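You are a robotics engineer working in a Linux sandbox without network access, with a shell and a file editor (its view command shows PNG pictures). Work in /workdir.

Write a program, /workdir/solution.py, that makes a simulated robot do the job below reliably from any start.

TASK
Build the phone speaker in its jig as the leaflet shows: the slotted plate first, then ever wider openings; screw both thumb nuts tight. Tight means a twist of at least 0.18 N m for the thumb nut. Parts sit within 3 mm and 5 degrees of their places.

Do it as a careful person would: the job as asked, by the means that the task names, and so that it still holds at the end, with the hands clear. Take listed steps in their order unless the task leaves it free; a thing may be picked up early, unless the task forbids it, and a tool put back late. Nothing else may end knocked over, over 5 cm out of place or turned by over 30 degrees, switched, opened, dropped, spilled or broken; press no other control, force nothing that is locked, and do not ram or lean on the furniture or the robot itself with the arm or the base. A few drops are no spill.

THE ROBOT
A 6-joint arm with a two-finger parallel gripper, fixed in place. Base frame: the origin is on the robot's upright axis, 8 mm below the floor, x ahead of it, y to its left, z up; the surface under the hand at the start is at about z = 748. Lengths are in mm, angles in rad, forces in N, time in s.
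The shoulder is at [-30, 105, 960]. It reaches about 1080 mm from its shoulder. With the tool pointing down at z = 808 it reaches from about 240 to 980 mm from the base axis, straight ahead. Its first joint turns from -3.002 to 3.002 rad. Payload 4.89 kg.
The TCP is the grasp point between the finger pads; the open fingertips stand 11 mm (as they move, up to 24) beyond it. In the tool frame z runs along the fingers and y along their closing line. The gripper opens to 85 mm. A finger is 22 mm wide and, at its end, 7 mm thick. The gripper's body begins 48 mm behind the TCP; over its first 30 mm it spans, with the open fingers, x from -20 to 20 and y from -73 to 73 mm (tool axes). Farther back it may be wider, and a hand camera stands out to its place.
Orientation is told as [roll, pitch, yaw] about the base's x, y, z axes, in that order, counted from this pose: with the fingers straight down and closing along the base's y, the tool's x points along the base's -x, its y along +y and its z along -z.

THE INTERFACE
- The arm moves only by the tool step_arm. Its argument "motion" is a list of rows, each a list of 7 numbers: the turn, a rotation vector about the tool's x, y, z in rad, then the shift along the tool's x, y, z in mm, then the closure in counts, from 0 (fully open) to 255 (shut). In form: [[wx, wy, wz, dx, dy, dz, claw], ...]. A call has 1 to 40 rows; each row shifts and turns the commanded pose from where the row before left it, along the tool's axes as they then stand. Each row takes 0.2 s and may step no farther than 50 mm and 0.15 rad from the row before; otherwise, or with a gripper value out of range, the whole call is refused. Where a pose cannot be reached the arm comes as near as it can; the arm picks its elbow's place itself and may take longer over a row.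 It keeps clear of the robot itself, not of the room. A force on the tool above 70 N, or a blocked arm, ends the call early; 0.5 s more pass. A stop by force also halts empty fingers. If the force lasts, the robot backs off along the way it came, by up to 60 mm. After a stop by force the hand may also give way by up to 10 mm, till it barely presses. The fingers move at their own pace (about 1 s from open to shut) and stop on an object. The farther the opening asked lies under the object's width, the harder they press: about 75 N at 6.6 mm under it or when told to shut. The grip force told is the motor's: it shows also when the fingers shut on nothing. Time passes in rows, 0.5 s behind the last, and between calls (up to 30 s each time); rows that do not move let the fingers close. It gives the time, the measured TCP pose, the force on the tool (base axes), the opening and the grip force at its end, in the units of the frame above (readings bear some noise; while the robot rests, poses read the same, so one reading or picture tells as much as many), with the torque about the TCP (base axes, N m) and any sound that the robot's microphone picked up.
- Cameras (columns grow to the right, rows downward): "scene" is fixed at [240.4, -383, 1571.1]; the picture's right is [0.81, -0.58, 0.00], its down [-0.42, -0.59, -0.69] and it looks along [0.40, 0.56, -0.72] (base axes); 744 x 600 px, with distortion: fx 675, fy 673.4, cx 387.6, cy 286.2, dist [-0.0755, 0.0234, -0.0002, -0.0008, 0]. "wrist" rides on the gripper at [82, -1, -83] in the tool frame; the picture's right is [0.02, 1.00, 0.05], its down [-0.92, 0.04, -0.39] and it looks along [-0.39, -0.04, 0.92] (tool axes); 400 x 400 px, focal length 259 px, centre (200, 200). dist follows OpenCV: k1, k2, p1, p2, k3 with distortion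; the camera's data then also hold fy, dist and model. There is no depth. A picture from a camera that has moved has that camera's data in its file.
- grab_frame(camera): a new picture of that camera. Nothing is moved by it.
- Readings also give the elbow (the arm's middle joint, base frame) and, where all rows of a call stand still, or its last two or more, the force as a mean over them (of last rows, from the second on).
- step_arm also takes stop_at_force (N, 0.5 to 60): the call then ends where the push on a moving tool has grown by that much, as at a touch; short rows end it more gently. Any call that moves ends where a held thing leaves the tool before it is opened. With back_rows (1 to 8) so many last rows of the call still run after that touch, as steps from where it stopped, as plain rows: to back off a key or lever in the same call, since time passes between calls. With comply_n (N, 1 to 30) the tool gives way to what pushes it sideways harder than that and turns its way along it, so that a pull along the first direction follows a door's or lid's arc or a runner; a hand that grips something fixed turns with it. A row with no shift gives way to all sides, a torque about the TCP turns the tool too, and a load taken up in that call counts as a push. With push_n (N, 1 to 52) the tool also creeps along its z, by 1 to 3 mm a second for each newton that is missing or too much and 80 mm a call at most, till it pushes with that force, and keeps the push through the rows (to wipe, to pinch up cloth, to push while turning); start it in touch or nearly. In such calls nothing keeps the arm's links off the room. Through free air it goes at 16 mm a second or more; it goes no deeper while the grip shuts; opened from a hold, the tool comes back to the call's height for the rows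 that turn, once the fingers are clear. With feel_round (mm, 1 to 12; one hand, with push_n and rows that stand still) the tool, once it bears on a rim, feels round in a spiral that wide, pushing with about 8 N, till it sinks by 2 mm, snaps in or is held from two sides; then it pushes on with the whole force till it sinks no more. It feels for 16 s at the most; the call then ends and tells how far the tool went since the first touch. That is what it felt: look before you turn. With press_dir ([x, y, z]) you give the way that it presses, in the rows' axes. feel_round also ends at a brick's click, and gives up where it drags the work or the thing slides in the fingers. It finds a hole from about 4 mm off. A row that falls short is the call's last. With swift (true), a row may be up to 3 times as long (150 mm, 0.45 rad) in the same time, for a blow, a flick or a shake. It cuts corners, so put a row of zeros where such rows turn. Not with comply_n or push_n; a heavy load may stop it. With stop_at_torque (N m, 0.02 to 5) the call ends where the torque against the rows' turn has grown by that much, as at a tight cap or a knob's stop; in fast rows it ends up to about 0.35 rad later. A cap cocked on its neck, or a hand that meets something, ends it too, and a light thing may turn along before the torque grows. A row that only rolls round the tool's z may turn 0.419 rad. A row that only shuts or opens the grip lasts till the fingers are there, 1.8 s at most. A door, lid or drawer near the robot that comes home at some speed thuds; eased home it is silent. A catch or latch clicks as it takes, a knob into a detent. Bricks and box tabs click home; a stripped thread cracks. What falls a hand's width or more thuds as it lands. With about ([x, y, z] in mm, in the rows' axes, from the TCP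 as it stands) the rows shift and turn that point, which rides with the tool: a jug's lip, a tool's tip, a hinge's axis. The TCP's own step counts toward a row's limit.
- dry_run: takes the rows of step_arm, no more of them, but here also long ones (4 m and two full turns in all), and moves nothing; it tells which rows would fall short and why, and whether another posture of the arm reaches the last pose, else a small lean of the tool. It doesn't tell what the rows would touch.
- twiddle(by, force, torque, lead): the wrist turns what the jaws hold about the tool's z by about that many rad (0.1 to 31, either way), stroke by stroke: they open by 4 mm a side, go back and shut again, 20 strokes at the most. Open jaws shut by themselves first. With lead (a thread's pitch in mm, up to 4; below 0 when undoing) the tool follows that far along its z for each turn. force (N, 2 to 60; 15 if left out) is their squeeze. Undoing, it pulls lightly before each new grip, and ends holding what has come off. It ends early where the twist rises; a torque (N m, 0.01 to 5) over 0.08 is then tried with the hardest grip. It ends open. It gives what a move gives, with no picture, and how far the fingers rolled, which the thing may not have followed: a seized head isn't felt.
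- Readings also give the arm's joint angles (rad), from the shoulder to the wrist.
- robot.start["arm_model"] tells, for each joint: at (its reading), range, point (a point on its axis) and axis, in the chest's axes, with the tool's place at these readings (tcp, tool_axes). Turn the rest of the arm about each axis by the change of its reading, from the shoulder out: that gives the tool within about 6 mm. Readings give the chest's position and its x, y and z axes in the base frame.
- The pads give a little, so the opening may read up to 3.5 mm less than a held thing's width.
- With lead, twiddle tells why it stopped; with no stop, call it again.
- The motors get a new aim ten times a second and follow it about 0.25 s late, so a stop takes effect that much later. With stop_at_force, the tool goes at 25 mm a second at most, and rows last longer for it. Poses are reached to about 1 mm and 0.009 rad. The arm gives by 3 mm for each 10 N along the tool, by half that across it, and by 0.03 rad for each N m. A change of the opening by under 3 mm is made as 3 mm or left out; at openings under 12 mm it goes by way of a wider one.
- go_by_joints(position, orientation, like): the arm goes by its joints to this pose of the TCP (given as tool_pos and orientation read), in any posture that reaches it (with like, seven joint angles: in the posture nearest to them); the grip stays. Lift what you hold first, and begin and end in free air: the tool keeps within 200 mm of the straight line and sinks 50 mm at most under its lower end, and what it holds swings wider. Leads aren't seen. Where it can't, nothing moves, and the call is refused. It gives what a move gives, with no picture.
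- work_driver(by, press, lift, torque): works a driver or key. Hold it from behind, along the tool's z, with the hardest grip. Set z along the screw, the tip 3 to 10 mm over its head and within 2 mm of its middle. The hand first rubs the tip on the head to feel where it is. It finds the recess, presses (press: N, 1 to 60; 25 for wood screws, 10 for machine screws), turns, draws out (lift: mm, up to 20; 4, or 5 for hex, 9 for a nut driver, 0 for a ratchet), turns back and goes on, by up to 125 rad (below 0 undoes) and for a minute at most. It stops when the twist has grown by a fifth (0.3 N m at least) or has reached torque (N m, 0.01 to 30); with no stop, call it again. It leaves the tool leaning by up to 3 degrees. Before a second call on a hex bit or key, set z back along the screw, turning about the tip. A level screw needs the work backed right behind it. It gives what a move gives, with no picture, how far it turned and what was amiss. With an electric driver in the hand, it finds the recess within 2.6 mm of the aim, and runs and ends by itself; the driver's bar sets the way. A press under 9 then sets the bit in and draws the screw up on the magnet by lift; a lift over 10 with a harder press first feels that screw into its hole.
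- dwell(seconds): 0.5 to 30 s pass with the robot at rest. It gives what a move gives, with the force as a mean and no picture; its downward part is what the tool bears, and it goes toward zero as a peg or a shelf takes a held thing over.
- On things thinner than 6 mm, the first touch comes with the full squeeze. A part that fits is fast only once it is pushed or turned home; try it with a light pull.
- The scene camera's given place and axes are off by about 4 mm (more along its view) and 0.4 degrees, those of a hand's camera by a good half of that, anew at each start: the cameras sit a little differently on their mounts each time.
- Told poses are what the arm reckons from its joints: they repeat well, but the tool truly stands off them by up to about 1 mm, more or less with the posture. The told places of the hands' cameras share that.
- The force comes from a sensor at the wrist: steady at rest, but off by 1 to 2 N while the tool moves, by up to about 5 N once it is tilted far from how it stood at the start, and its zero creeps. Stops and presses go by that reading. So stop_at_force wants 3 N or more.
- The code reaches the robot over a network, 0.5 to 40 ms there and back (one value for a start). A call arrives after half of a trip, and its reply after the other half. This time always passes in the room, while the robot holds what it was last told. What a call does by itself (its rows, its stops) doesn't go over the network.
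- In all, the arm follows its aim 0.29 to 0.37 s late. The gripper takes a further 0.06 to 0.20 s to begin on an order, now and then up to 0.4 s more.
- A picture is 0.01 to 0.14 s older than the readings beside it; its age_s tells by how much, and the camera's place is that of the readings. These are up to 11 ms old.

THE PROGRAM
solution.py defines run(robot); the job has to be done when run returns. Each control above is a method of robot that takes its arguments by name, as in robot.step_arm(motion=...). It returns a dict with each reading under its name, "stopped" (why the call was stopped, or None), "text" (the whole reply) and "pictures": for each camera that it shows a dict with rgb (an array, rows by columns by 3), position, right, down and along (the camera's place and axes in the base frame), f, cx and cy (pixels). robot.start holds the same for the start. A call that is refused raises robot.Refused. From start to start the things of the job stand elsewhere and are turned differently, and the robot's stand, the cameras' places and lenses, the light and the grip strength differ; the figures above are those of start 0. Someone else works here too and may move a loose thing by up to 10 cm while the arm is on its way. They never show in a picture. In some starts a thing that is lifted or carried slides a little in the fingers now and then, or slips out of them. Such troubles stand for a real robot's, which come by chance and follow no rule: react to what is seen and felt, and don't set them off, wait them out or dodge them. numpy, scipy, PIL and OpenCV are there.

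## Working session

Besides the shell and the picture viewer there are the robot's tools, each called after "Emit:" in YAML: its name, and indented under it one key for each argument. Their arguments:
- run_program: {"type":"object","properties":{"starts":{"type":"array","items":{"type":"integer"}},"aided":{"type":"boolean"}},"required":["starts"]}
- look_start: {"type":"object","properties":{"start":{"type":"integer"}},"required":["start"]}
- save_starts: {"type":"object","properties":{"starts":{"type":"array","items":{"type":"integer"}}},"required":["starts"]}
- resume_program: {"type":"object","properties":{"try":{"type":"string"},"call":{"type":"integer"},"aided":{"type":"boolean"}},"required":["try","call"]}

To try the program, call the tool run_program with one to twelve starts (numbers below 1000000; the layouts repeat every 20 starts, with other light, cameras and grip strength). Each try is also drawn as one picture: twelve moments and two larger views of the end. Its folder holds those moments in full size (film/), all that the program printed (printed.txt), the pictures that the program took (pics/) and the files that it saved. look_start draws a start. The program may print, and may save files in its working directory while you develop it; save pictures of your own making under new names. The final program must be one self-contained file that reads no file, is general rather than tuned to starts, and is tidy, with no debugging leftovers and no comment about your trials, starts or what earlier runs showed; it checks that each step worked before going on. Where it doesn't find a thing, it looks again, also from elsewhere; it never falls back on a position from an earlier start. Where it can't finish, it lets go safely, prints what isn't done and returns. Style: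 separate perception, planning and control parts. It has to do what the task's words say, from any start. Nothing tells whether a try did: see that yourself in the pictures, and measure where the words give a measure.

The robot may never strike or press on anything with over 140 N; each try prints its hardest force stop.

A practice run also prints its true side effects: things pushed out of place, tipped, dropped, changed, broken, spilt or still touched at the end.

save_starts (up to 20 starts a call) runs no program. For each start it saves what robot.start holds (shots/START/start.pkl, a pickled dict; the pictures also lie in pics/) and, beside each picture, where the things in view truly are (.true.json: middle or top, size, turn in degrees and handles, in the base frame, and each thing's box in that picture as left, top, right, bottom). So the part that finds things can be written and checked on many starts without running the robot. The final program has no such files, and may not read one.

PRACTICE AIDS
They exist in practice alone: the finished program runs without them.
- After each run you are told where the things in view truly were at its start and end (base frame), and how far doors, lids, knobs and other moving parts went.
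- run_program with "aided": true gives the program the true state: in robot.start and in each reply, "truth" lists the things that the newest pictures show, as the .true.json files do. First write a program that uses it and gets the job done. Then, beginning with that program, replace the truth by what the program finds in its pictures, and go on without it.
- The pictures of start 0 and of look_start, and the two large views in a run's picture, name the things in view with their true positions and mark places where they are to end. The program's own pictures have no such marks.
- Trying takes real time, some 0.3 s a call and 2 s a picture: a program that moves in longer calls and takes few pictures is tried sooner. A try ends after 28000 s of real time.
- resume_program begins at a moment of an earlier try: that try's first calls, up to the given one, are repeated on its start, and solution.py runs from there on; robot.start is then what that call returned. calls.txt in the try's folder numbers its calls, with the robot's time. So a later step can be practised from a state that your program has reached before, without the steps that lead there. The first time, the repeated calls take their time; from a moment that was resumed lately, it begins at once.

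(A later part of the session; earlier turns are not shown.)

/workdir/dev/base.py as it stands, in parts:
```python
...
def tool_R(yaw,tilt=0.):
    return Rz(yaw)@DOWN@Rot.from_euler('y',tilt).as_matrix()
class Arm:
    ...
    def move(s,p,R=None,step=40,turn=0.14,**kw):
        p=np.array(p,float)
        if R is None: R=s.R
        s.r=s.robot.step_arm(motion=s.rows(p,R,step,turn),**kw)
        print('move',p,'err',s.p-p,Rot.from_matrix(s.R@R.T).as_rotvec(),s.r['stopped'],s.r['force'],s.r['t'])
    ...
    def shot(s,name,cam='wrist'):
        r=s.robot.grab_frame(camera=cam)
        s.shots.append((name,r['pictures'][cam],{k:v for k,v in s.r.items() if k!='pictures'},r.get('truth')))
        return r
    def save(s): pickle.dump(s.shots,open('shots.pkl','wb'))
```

```bash
cd /workdir; ls -R runs/003_start7 | head -60; sed -n 2,75p runs/003_start7/printed.txt | cut -c1-260; cat > dev/show.py <<'E'
import pickle,cv2,numpy as np,sys
S=pickle.load(open(sys.argv[1]+'/shots.pkl','rb'))
idx=[int(x) for x in sys.argv[2].split(',')]
sc=float(sys.argv[3]); n=int(sys.argv[4])
ims=[cv2.resize(S[i][1]['rgb'][:,:,::-1],None,fx=sc,fy=sc,interpolation=cv2.INTER_CUBIC) for i in idx]
while len(ims)%n: ims.append(ims[0]*0)
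cv2.imwrite('dev/a.png',np.vstack([np.hstack(ims[i:i+n]) for i in range(0,len(ims),n)]))
E
python3 dev/show.py runs/003_start7 0,1,2,3,4,5,7,8,9,10,11 1 4
```

```text
runs/003_start7:
calls.txt
film
film.png
pics
printed.txt
shots.pkl
solution.py

runs/003_start7/film:
00_0s.png
01_6s.png
02_12s.png
03_17s.png
04_23s.png
05_29s.png
06_40s.png
07_46s.png
08_52s.png
09_57s.png
10_69s.png
11_69s.png

runs/003_start7/pics:
000_scene.json
000_scene.png
000_wrist.json
000_wrist.png
002_wrist.json
002_wrist.png
004_wrist.json
004_wrist.png
007_wrist.json
007_wrist.png
009_wrist.json
009_wrist.png
012_wrist.json
012_wrist.png
014_wrist.json
014_wrist.png
015_scene.json
015_scene.png
063_wrist.json
063_wrist.png
068_wrist.json
068_wrist.png
070_wrist.json
070_wrist.png
072_wrist.json
072_wrist.png
074_wrist.json
074_wrist.png
move [688.577 311.658 963.   ] err [ 0.123  0.142 -0.1  ] [-0.002  0.001 -0.001] None [-0.1, 1.5, 0.1] 2.2
move [730.159 116.029 963.   ] err [-0.059 -0.629  0.3  ] [ 0.002  0.    -0.002] None [1.2, 0.4, -0.3] 4.1
move [771.742 -79.601 963.   ] err [ 1.358 -0.399  0.1  ] [ 0.003  0.001 -0.003] None [0.1, 1.2, -0.6] 5.7
t: 5.7
tool_pos: [773.1, -80.0, 963.1]
orientation: [0.003, 0.4, 0.208]
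force: [0.1, 1.2, -0.6]
torque: [-0.19, 0.05, 0.04]
grip_width: 85.2
grip_force: 0.1
joint angles: [-0.243, 0.824, 0.0, 0.815, 1.276, 1.738, -0.419]
elbow: [364.0, -68.1, 1249.1]
joints allow a turn about the tool's z of: [3.491, -2.618]
chest position: [-0.0, -0.0, 960.1]
chest axes: [[1.0, -0.0001, 0.0], [0.0001, 1.0, 0.0001], [0.0, -0.0001, 1.0]]
dict_keys(['stopped', 'text', 't', 'tool_pos', 'orientation', 'force', 'torque', 'grip_width', 'grip_force', 'joint angles', 'elbow', "joints allow a turn about the tool's z of", 'chest position', 'chest axes', 'truth', 'pictures']) dict_keys([])
taken dict_keys(['stopped', 'text', 'taken', 'truth', 'pictures'])
move [603.  89. 903.] err [-1.7 -0.5 -0.3] [-0.004 -0.003  0.009] None [-0.1, 0.4, -0.3] 7.7
move [603.  89. 903.] err [-0.4 -0.5 -1.1] [ 0.005 -0.002 -0.002] None [-0.4, -0.4, -0.1] 10.8
move [603.  89. 878.] err [0.3 0.4 0.1] [-0.004  0.002 -0.003] None [-0.3, -0.1, 0.3] 11.6
step [0, 0, 0, 0, 0, 0] 1 [603.3  89.4 878.1] [0.003, 0.003, 1.777] None [-0.2, 0.1, 0.6] [-0.02, -0.03, 0.02] 85.2 0.1 12.4
step [0, 0, 0, 0, 0, 0] 1 [603.3  89.4 878.1] [0.003, 0.003, 1.777] None [0.2, -0.3, 0.5] [0.04, 0.03, 0.02] 85.2 0.1 13.3
step [0, 0, 0, 0, 0, 0] 1 [603.3  89.4 878.1] [0.003, 0.003, 1.777] None [-0.3, -0.2, 0.4] [0.03, -0.03, 0.01] 85.2 0.1 14.1
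step [0, 0, 0, 0.2, 0, 0] 1 [603.3  89.4 878.1] [0.003, 0.003, 1.777] None [-0.4, -0.3, 0.4] [0.05, -0.05, 0.02] 85.2 0.0 14.9
step [0, 0, 0, 0.2, 0, 0] 1 [603.3  89.4 878.1] [0.003, 0.003, 1.777] None [-0.4, -0.1, 0.1] [0.02, -0.06, 0.02] 85.2 0.0 15.7
step [0, 0, 0, 0.2, 0, 0] 1 [604.2  89.  878.1] [0.003, 0.003, 1.777] None [-0.5, -0.3, -0.5] [0.04, -0.07, 0.01] 85.2 0.1 16.5
step [0, 0, 0, 0.2, 0, 0] 1 [603.4  88.1 878.1] [0.003, 0.003, 1.777] None [-0.3, -0.4, 0.1] [0.06, -0.04, 0.01] 85.2 0.0 17.3
step [0, 0, 0, 0.2, 0, 0] 1 [603.4  88.1 878.1] [0.003, 0.003, 1.777] None [-0.1, -0.6, -0.1] [0.09, 0.0, 0.01] 85.2 0.1 18.1
step [0, 0, 0, 0.2, 0, 0] 1 [603.4  88.1 878.1] [0.003, 0.003, 1.777] None [-0.4, -0.6, -0.1] [0.09, -0.05, 0.01] 85.2 0.1 18.9
step [0, 0, 0, -0.2, 0, 0] 1 [603.4  88.1 878.1] [0.003, 0.003, 1.777] None [-0.2, -0.7, 0.1] [0.11, -0.02, 0.01] 85.2 0.2 19.7
step [0, 0, 0, -0.2, 0, 0] 1 [603.4  88.1 878.1] [0.003, 0.003, 1.777] None [-0.3, -0.4, -0.3] [0.05, -0.04, 0.01] 85.2 0.1 20.5
step [0, 0, 0, -0.2, 0, 0] 1 [603.4  88.1 878.1] [0.003, 0.003, 1.777] None [-0.2, -0.8, 0.3] [0.11, -0.02, 0.0] 85.2 0.1 21.3
step [0, 0, 0, -0.2, 0, 0] 1 [604.3  88.7 878.1] [0.003, 0.003, 1.777] None [0.5, -0.1, 0.3] [0.03, 0.07, 0.0] 85.2 0.1 22.1
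step [0, 0, 0, -0.2, 0, 0] 1 [604.3  88.8 878.1] [0.003, 0.003, 1.777] None [0.0, 0.1, 0.1] [-0.01, 0.0, 0.0] 85.2 0.0 22.9
step [0, 0, 0, -0.2, 0, 0] 1 [603.2  89.6 877.9] [0.003, 0.003, 1.777] None [0.1, 0.4, 0.4] [-0.04, 0.02, -0.01] 85.2 0.0 23.8
step [0, 0, 0, 0, 0.2, 0] 1 [603.2  89.6 877.9] [0.003, 0.003, 1.777] None [0.2, 0.2, 0.2] [-0.03, 0.02, 0.0] 85.2 0.2 24.6
step [0, 0, 0, 0, 0.2, 0] 1 [603.2  89.6 877.9] [0.003, 0.003, 1.777] None [-0.2, 0.3, 0.0] [-0.03, -0.03, 0.0] 85.2 0.1 25.4
step [0, 0, 0, 0, 0.2, 0] 1 [603.2  89.6 877.9] [0.003, 0.003, 1.777] None [0.2, 0.3, -0.1] [-0.03, 0.03, 0.0] 85.2 0.1 26.2
step [0, 0, 0, 0, 0.2, 0] 1 [603.2  89.6 877.9] [0.003, 0.003, 1.777] None [0.0, 0.2, 0.2] [-0.03, 0.0, 0.0] 85.2 0.0 27.0
step [0, 0, 0, 0, 0.2, 0] 1 [602.8  88.6 878.1] [0.003, 0.003, 1.777] None [0.0, 0.4, 0.0] [-0.05, 0.01, 0.0] 85.2 0.1 27.8
step [0, 0, 0, 0, 0.2, 0] 1 [602.8  88.6 878.1] [0.003, 0.003, 1.777] None [0.0, 0.3, -0.2] [-0.04, 0.0, 0.0] 85.2 0.0 28.6
step [0, 0, 0, 0, -0.2, 0] 1 [602.8  88.6 878.1] [0.003, 0.003, 1.777] None [-0.4, 0.3, -0.1] [-0.04, -0.05, 0.0] 85.2 0.1 29.4
step [0, 0, 0, 0, -0.2, 0] 1 [602.8  88.6 878.1] [0.003, 0.003, 1.777] None [-0.2, 0.1, 0.0] [-0.01, -0.03, 0.0] 85.2 0.0 30.2
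step [0, 0, 0, 0, -0.2, 0] 1 [602.8  88.7 878.1] [0.003, 0.003, 1.777] None [-0.1, 0.1, 0.1] [-0.01, 0.0, 0.01] 85.2 0.1 31.0
step [0, 0, 0, 0, -0.2, 0] 1 [603.2  89.2 878. ] [0.003, 0.003, 1.777] None [-0.3, 0.2, 0.3] [-0.03, -0.03, 0.0] 85.2 0.1 31.8
step [0, 0, 0, 0, -0.2, 0] 1 [603.2  89.2 878.1] [0.003, 0.003, 1.777] None [0.1, 0.6, 0.1] [-0.09, 0.02, 0.0] 85.2 0.0 32.6
step [0, 0, 0, 0, -0.2, 0] 1 [603.2  89.2 878.1] [0.003, 0.003, 1.777] None [0.1, 0.2, -0.1] [-0.03, 0.01, 0.0] 85.2 0.3 33.5
step [0, 0, 0.002, 0, 0, 0] 1 [603.2  89.2 878.1] [0.003, 0.003, 1.777] None [0.1, 0.3, 0.5] [-0.05, 0.03, 0.0] 85.2 0.0 34.3
step [0, 0, 0.002, 0, 0, 0] 1 [603.2  89.2 878.1] [0.003, 0.003, 1.777] None [-0.2, 0.3, 0.1] [-0.04, -0.02, 0.0] 85.2 0.1 35.1
step [0, 0, 0.002, 0, 0, 0] 1 [603.2  89.2 878.1] [0.003, 0.003, 1.777] None [0.0, 0.3, 0.2] [-0.04, 0.01, 0.0] 85.2 0.0 35.9
step [0, 0, 0.002, 0, 0, 0] 1 [603.2  89.2 878.1] [0.003, 0.003, 1.777] None [-0.3, 0.1, 0.3] [-0.02, -0.04, 0.0] 85.2 0.1 36.7
step [0, 0, 0.002, 0, 0, 0] 1 [603.2  89.2 878.1] [0.003, 0.003, 1.777] None [-0.2, 0.2, 0.3] [-0.04, -0.01, 0.0] 85.2 0.1 37.5
step [0, 0, 0.002, 0, 0, 0] 1 [603.2  89.2 878. ] [0.003, 0.003, 1.768] None [-0.4, 0.0, -0.4] [0.0, -0.05, 0.0] 85.2 0.0 38.3
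step [0, 0, -0.002, 0, 0, 0] 1 [603.2  89.2 878.1] [0.003, 0.003, 1.768] None [-0.3, 0.2, 0.0] [-0.04, -0.04, 0.0] 85.2 0.2 39.1
step [0, 0, -0.002, 0, 0, 0] 1 [603.2  89.2 878.1] [0.004, 0.003, 1.777] None [-0.5, -0.1, 0.6] [0.01, -0.06, 0.0] 85.2 0.1 39.9
step [0, 0, -0.002, 0, 0, 0] 1 [603.2  89.2 878.1] [0.004, 0.003, 1.777] None [-0.4, -0.3, 0.3] [0.04, -0.06, 0.0] 85.2 0.1 40.7
step [0, 0, -0.002, 0, 0, 0] 1 [603.2  89.2 878.1] [0.004, 0.003, 1.777] None [-0.2, -0.1, 0.5] [0.01, -0.02, 0.0] 85.2 0.2 41.5
step [0, 0, -0.002, 0, 0, 0] 1 [603.2  89.2 878. ] [0.004, 0.003, 1.777] None [-0.6, -0.2, -0.1] [0.02, -0.08, 0.0] 85.2 0.0 42.3
step [0, 0, -0.002, 0, 0, 0] 1 [603.2  89.2 878.1] [0.004, 0.003, 1.777] None [-0.6, -0.3, 0.2] [0.04, -0.09, 0.0] 85.2 0.2 43.1
move [603.  89. 878.] err [0.1 0.2 0. ] [0.001 0.005 0.004] None [-0.9, 0.1, -0.1] 46.2
move [629.235 157.962 833.   ] err [0.265 0.438 0.4  ] [ 0.003 -0.004  0.006] None [-0.7, -0.3, -0.5] 47.4
move [629.235 157.962 933.   ] err [0.065 0.138 0.1  ] [-0.     0.001 -0.003] None [-0.7, -0.2, -0.3] 48.6
move [586. 438. 940.] err [ 0.   0.  -0.8] [-0.002  0.001 -0.003] None [-0.9, 0.5, 0.2] 50.8
move [634.907 448.396 795.   ] err [0.493 0.204 0.6  ] [-0.001  0.003 -0.001] None [-1.1, 0.4, 0.3] 52.2
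move [586. 438. 795.] err [-0.3 -0.5 -0.2] [ 0.001 -0.004  0.006] None [-0.3, 0.0, 0.7] 53.4
move [615.344 444.237 795.   ] err [ 0.056 -0.037 -0.2  ] [ 0.003 -0.001 -0.001] None [-2.8, 1.0, -0.5] 54.8
move [586. 438. 795.] err [ 0.6 -0.4  0.5] [-0.     0.002 -0.   ] None [-1.7, 1.3, -0.5] 55.6
move [586. 438. 895.] err [-0.7  1.1  0. ] [-0.004 -0.004  0.001] None [0.0, 0.5, -0.7] 57.2
step [0, 0, 0, 0, 0, 0] 1 [585.3 439.1 894.9] [-0.005, -0.002, 0.21] None [-0.3, 1.1, -0.2] [-0.17, -0.02, 0.0] 78.5 0.0 58.2
step [0, 0, 0, 0, 0, 0] 1 [585.3 439.1 894.9] [-0.005, -0.002, 0.21] None [-0.2, 1.3, -0.4] [-0.19, -0.02, 0.0] 72.5 0.0 59.3
step [0, 0, 0, 0, 0, 0] 1 [585.4 439.1 894.9] [-0.005, -0.002, 0.21] None [-0.1, 1.2, -0.1] [-0.17, -0.02, -0.01] 65.2 0.1 60.3
step [0, 0, 0, 0, 0, 0] 1 [585.4 439.1 894.9] [-0.005, -0.002, 0.21] None [-0.2, 1.0, -0.2] [-0.15, -0.03, 0.0] 58.3 0.0 61.3
step [0, 0, 0, 0, 0, 0] 1 [585.3 439.1 894.9] [-0.005, -0.002, 0.21] None [-0.5, 0.8, -0.1] [-0.12, -0.06, 0.0] 52.4 0.0 62.3
step [0, 0, 0, 0, 0, 0] 1 [585.3 439.1 894.9] [-0.005, -0.002, 0.21] None [-0.2, 0.7, -0.3] [-0.11, -0.02, -0.01] 35.2 0.1 63.5
```

View /workdir/dev/a.png

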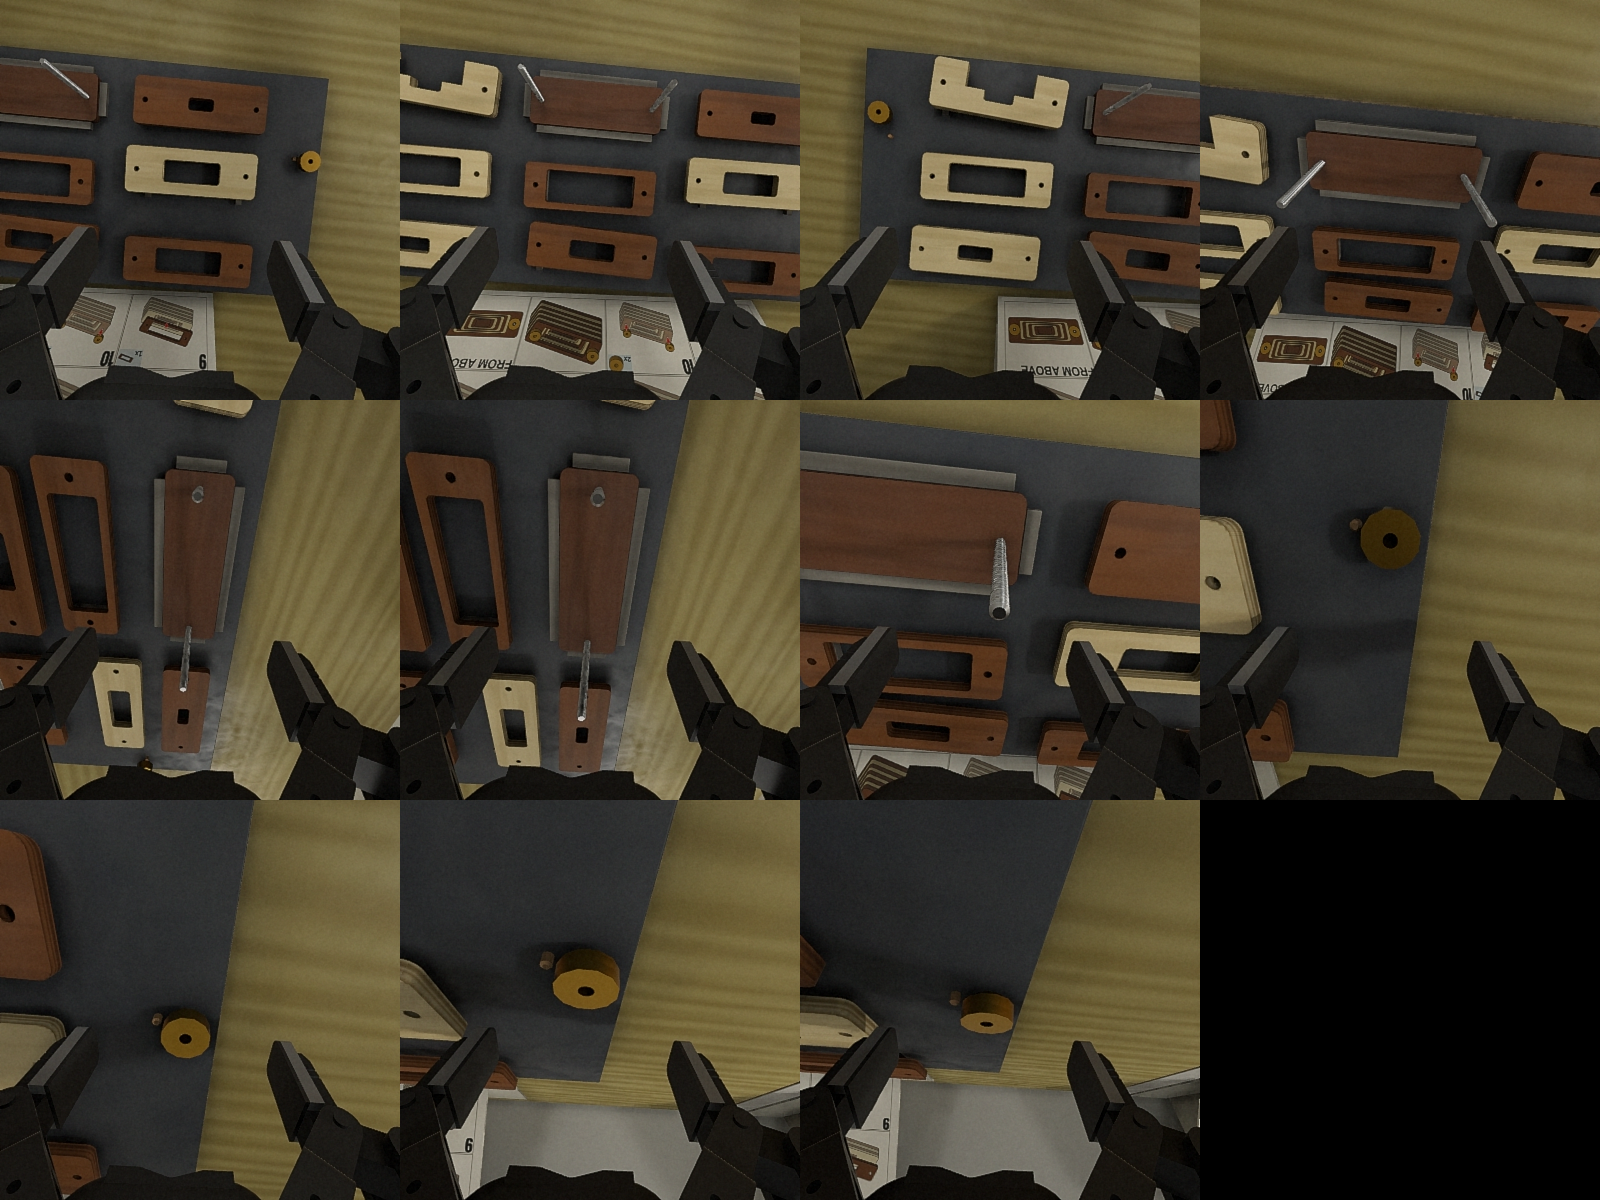

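```bash
cd /workdir; cat > dev/a.py <<'E'
import pickle,cv2,numpy as np,sys
S=pickle.load(open('runs/003_start7/shots.pkl','rb'))
def crop(i,x,y,r=50,k=4): return cv2.resize(np.clip(S[i][1]['rgb'][y-r:y+r,x-r:x+r,::-1]*1.6,0,255).astype('uint8'),None,fx=k,fy=k,interpolation=cv2.INTER_CUBIC)
cv2.imwrite('dev/a.png',np.vstack([np.hstack([crop(7,200,178),crop(5,198,98,25,8),crop(5,185,278)]),np.hstack([crop(8,185,140),crop(10,180,180),crop(11,183,212)])]))
print(S[7][3])
E
python3 dev/a.py | cut -c1-1500
```

```text
[{'name': 'phone slot plate', 'centre': [634.0, -107.0, 776.0], 'size': [160.0, 56.0, 12.0], 'yaw': 96.0, 'tilt': 0, 'foot_top_z': [770.0, 782.0]}, {'name': 'horn plate', 'centre': [560.0, 288.0, 774.0], 'size': [160.0, 56.0, 9.0], 'yaw': 102.0, 'tilt': 0, 'foot_top_z': [770.0, 779.0]}, {'name': 'horn plate', 'centre': [829.0, -82.0, 774.0], 'size': [160.0, 56.0, 9.0], 'yaw': 100.0, 'tilt': 0, 'foot_top_z': [770.0, 779.0]}, {'name': 'horn plate', 'centre': [777.0, 133.0, 774.0], 'size': [160.0, 56.0, 9.0], 'yaw': 99.0, 'tilt': 0, 'foot_top_z': [770.0, 779.0]}, {'name': 'horn plate', 'centre': [641.0, 300.0, 774.0], 'size': [160.0, 56.0, 9.0], 'yaw': -78.0, 'tilt': 0, 'foot_top_z': [770.0, 779.0]}, {'name': 'horn plate', 'centre': [750.0, 327.0, 774.0], 'size': [160.0, 56.0, 9.0], 'yaw': -78.0, 'tilt': 0, 'foot_top_z': [770.0, 779.0]}, {'name': 'horn plate', 'centre': [737.0, -93.0, 774.0], 'size': [160.0, 56.0, 9.0], 'yaw': -78.0, 'tilt': 0, 'foot_top_z': [770.0, 779.0]}, {'name': 'horn plate', 'centre': [703.0, 109.0, 774.0], 'size': [160.0, 56.0, 9.0], 'yaw': -78.0, 'tilt': 0, 'foot_top_z': [770.0, 779.0]}, {'name': 'thumb nut', 'centre': [695.0, -239.0, 770.0], 'size': [26.0, 26.0, 14.0], 'yaw': -67.0, 'tilt': 0, 'foot_top_z': [763.0, 777.0]}, {'name': 'speaker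 back', 'centre': [603.0, 88.0, 810.0], 'size': [160.0, 56.0, 94.0], 'yaw': -78.0, 'tilt': 0, 'foot_top_z': [763.0, 857.0]}, {'name': 'grey project board', 'centre': [691.0, 106.0, 757.0], 'size': [728.0, 289.0, 27.0
```

View /workdir/dev/a.png

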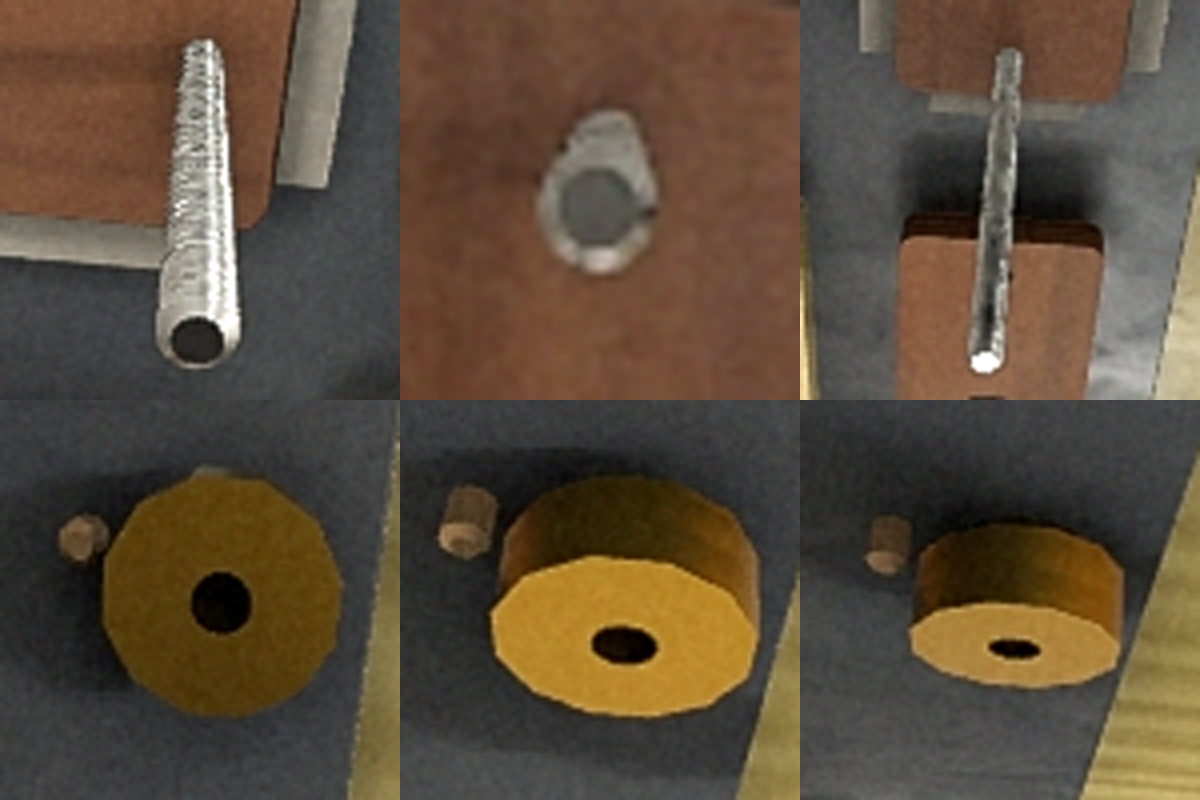

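```bash
cd /workdir; cat > dev/a.py <<'E'
import pickle,cv2,numpy as np,sys
S=pickle.load(open('runs/003_start7/shots.pkl','rb'))
def proj(c,P):
    d=P-c['position']; z=d@c['along']
    return np.stack([c['cx']+c['f']*(d@c['right'])/z,c['cy']+c['f']*(d@c['down'])/z],-1)
T=[t for t in S[7][3] if 'plate' in t['name'] or 'back' in t['name']]
ims=[]
for t in T:
    c=np.array(t['centre']); c[2]=t['foot_top_z'][1] if 'plate' in t['name'] else t['foot_top_z'][0]+12
    k=np.argmin([np.linalg.norm(S[i][1]['position'][:2]-c[:2]) for i in range(3)])
    a=np.radians(t['yaw']); X,Y=np.meshgrid(np.arange(-90,90,1/3),np.arange(40,-40,-1/3))
    P=c+X[...,None]*[np.cos(a),np.sin(a),0]+Y[...,None]*[-np.sin(a),np.cos(a),0]
    uv=(proj(S[k][1],P)-0.5).astype('f')
    im=np.clip(cv2.remap(S[k][1]['rgb'][:,:,::-1],uv[...,0],uv[...,1],cv2.INTER_CUBIC)*1.4,0,255).astype('uint8')
    im[::30,::30]=(0,255,0); im[1::30,::30]=(0,255,0)
    ims.append(im)
cv2.imwrite('dev/a.png',np.vstack([np.hstack(ims[i:i+3]) for i in (0,3,6)]))
E
python3 dev/a.py
```

```text
(no output)
```

View /workdir/dev/a.png

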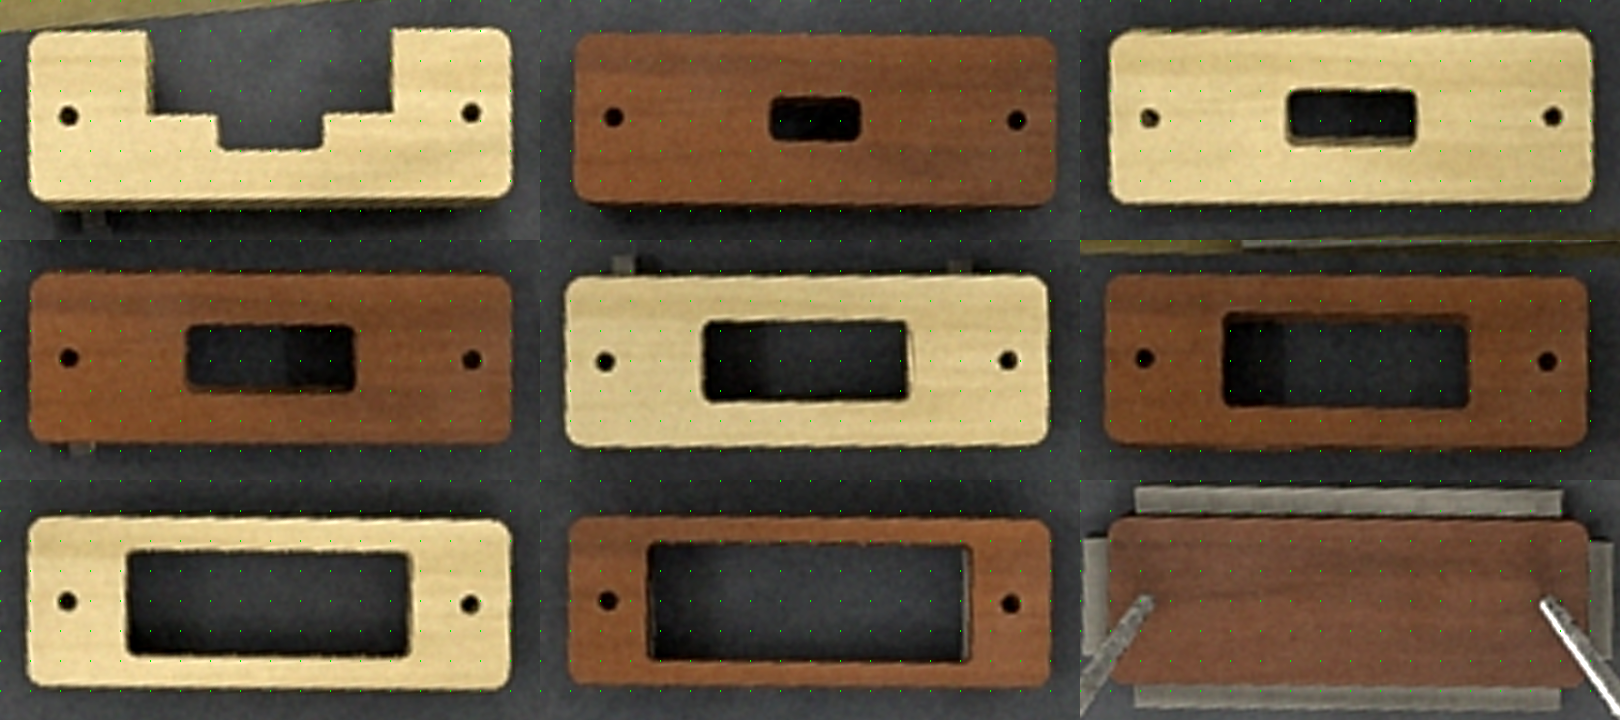

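```bash
cd /workdir; cat dev/base.py > solution.py; cat >> solution.py <<'E'
def run(robot):
    a=Arm(robot)
    w=robot.start['pictures']['wrist']
    cp=a.R.T@(w['position']-a.p); cR=a.R.T@np.stack([w['right'],w['down'],w['along']],1)
    def look(name,target,dist,yaw,tilt):
        R=tool_R(yaw,tilt); ray=R@cR@np.array([0,-0.28,1.]); ray/=np.linalg.norm(ray)
        a.move(target-ray*dist-R@cp,R); return a.shot(name)
    T=robot.start['truth']
    P=np.array([t['centre'] for t in T if 'plate' in t['name']]).mean(0)
    T=look('first',P,400,np.arctan2(P[1],P[0]),0.1)['truth']
    b=[t for t in T if t['name']=='speaker back'][0]
    c=np.array(b['centre']); c[2]=b['foot_top_z'][0]
    yaw=np.radians(b['yaw']+90)
    v=np.array([np.cos(yaw),np.sin(yaw),0]); u=np.array([-v[1],v[0],0]); z=np.array([0,0,1.])
    for du in (220,0,-220): look('survey',c+du*u+88*v,310,yaw,0.15)
    a.move(c+150*z,tool_R(yaw)); a.shot('jig')
    a.move(c+150*z,tool_R(yaw-np.pi/2)); a.shot('jig')
    a.move(c+150*z,tool_R(yaw))
    a.move(c+150*z,tool_R(yaw+np.pi/2)); a.shot('jig')
    a.move(c+125*z,tool_R(yaw+np.pi/2)); a.shot('jig')
    a.move(c+150*z+110*v,tool_R(yaw,0.3)); a.shot('jig')
    a.move(c+130*z-70*v,tool_R(yaw,-0.3)); a.shot('jig')
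    a.move(c+150*z,tool_R(yaw))
    pl=[t for t in T if 'plate' in t['name']]
    pl=[t for i,t in enumerate(pl) if i in(0,7) or t['tilt']>0]
    for t in pl:
        y=np.radians(t['yaw']); y=yaw+(y-yaw)%np.pi
        q=np.array(t['centre'])
        a.move(q+130*z,tool_R(y)); a.move(q+70*z,tool_R(y)); a.shot('hover'); a.move(q+130*z,tool_R(y))
    a.save()
E
```

```text
(no output)
```

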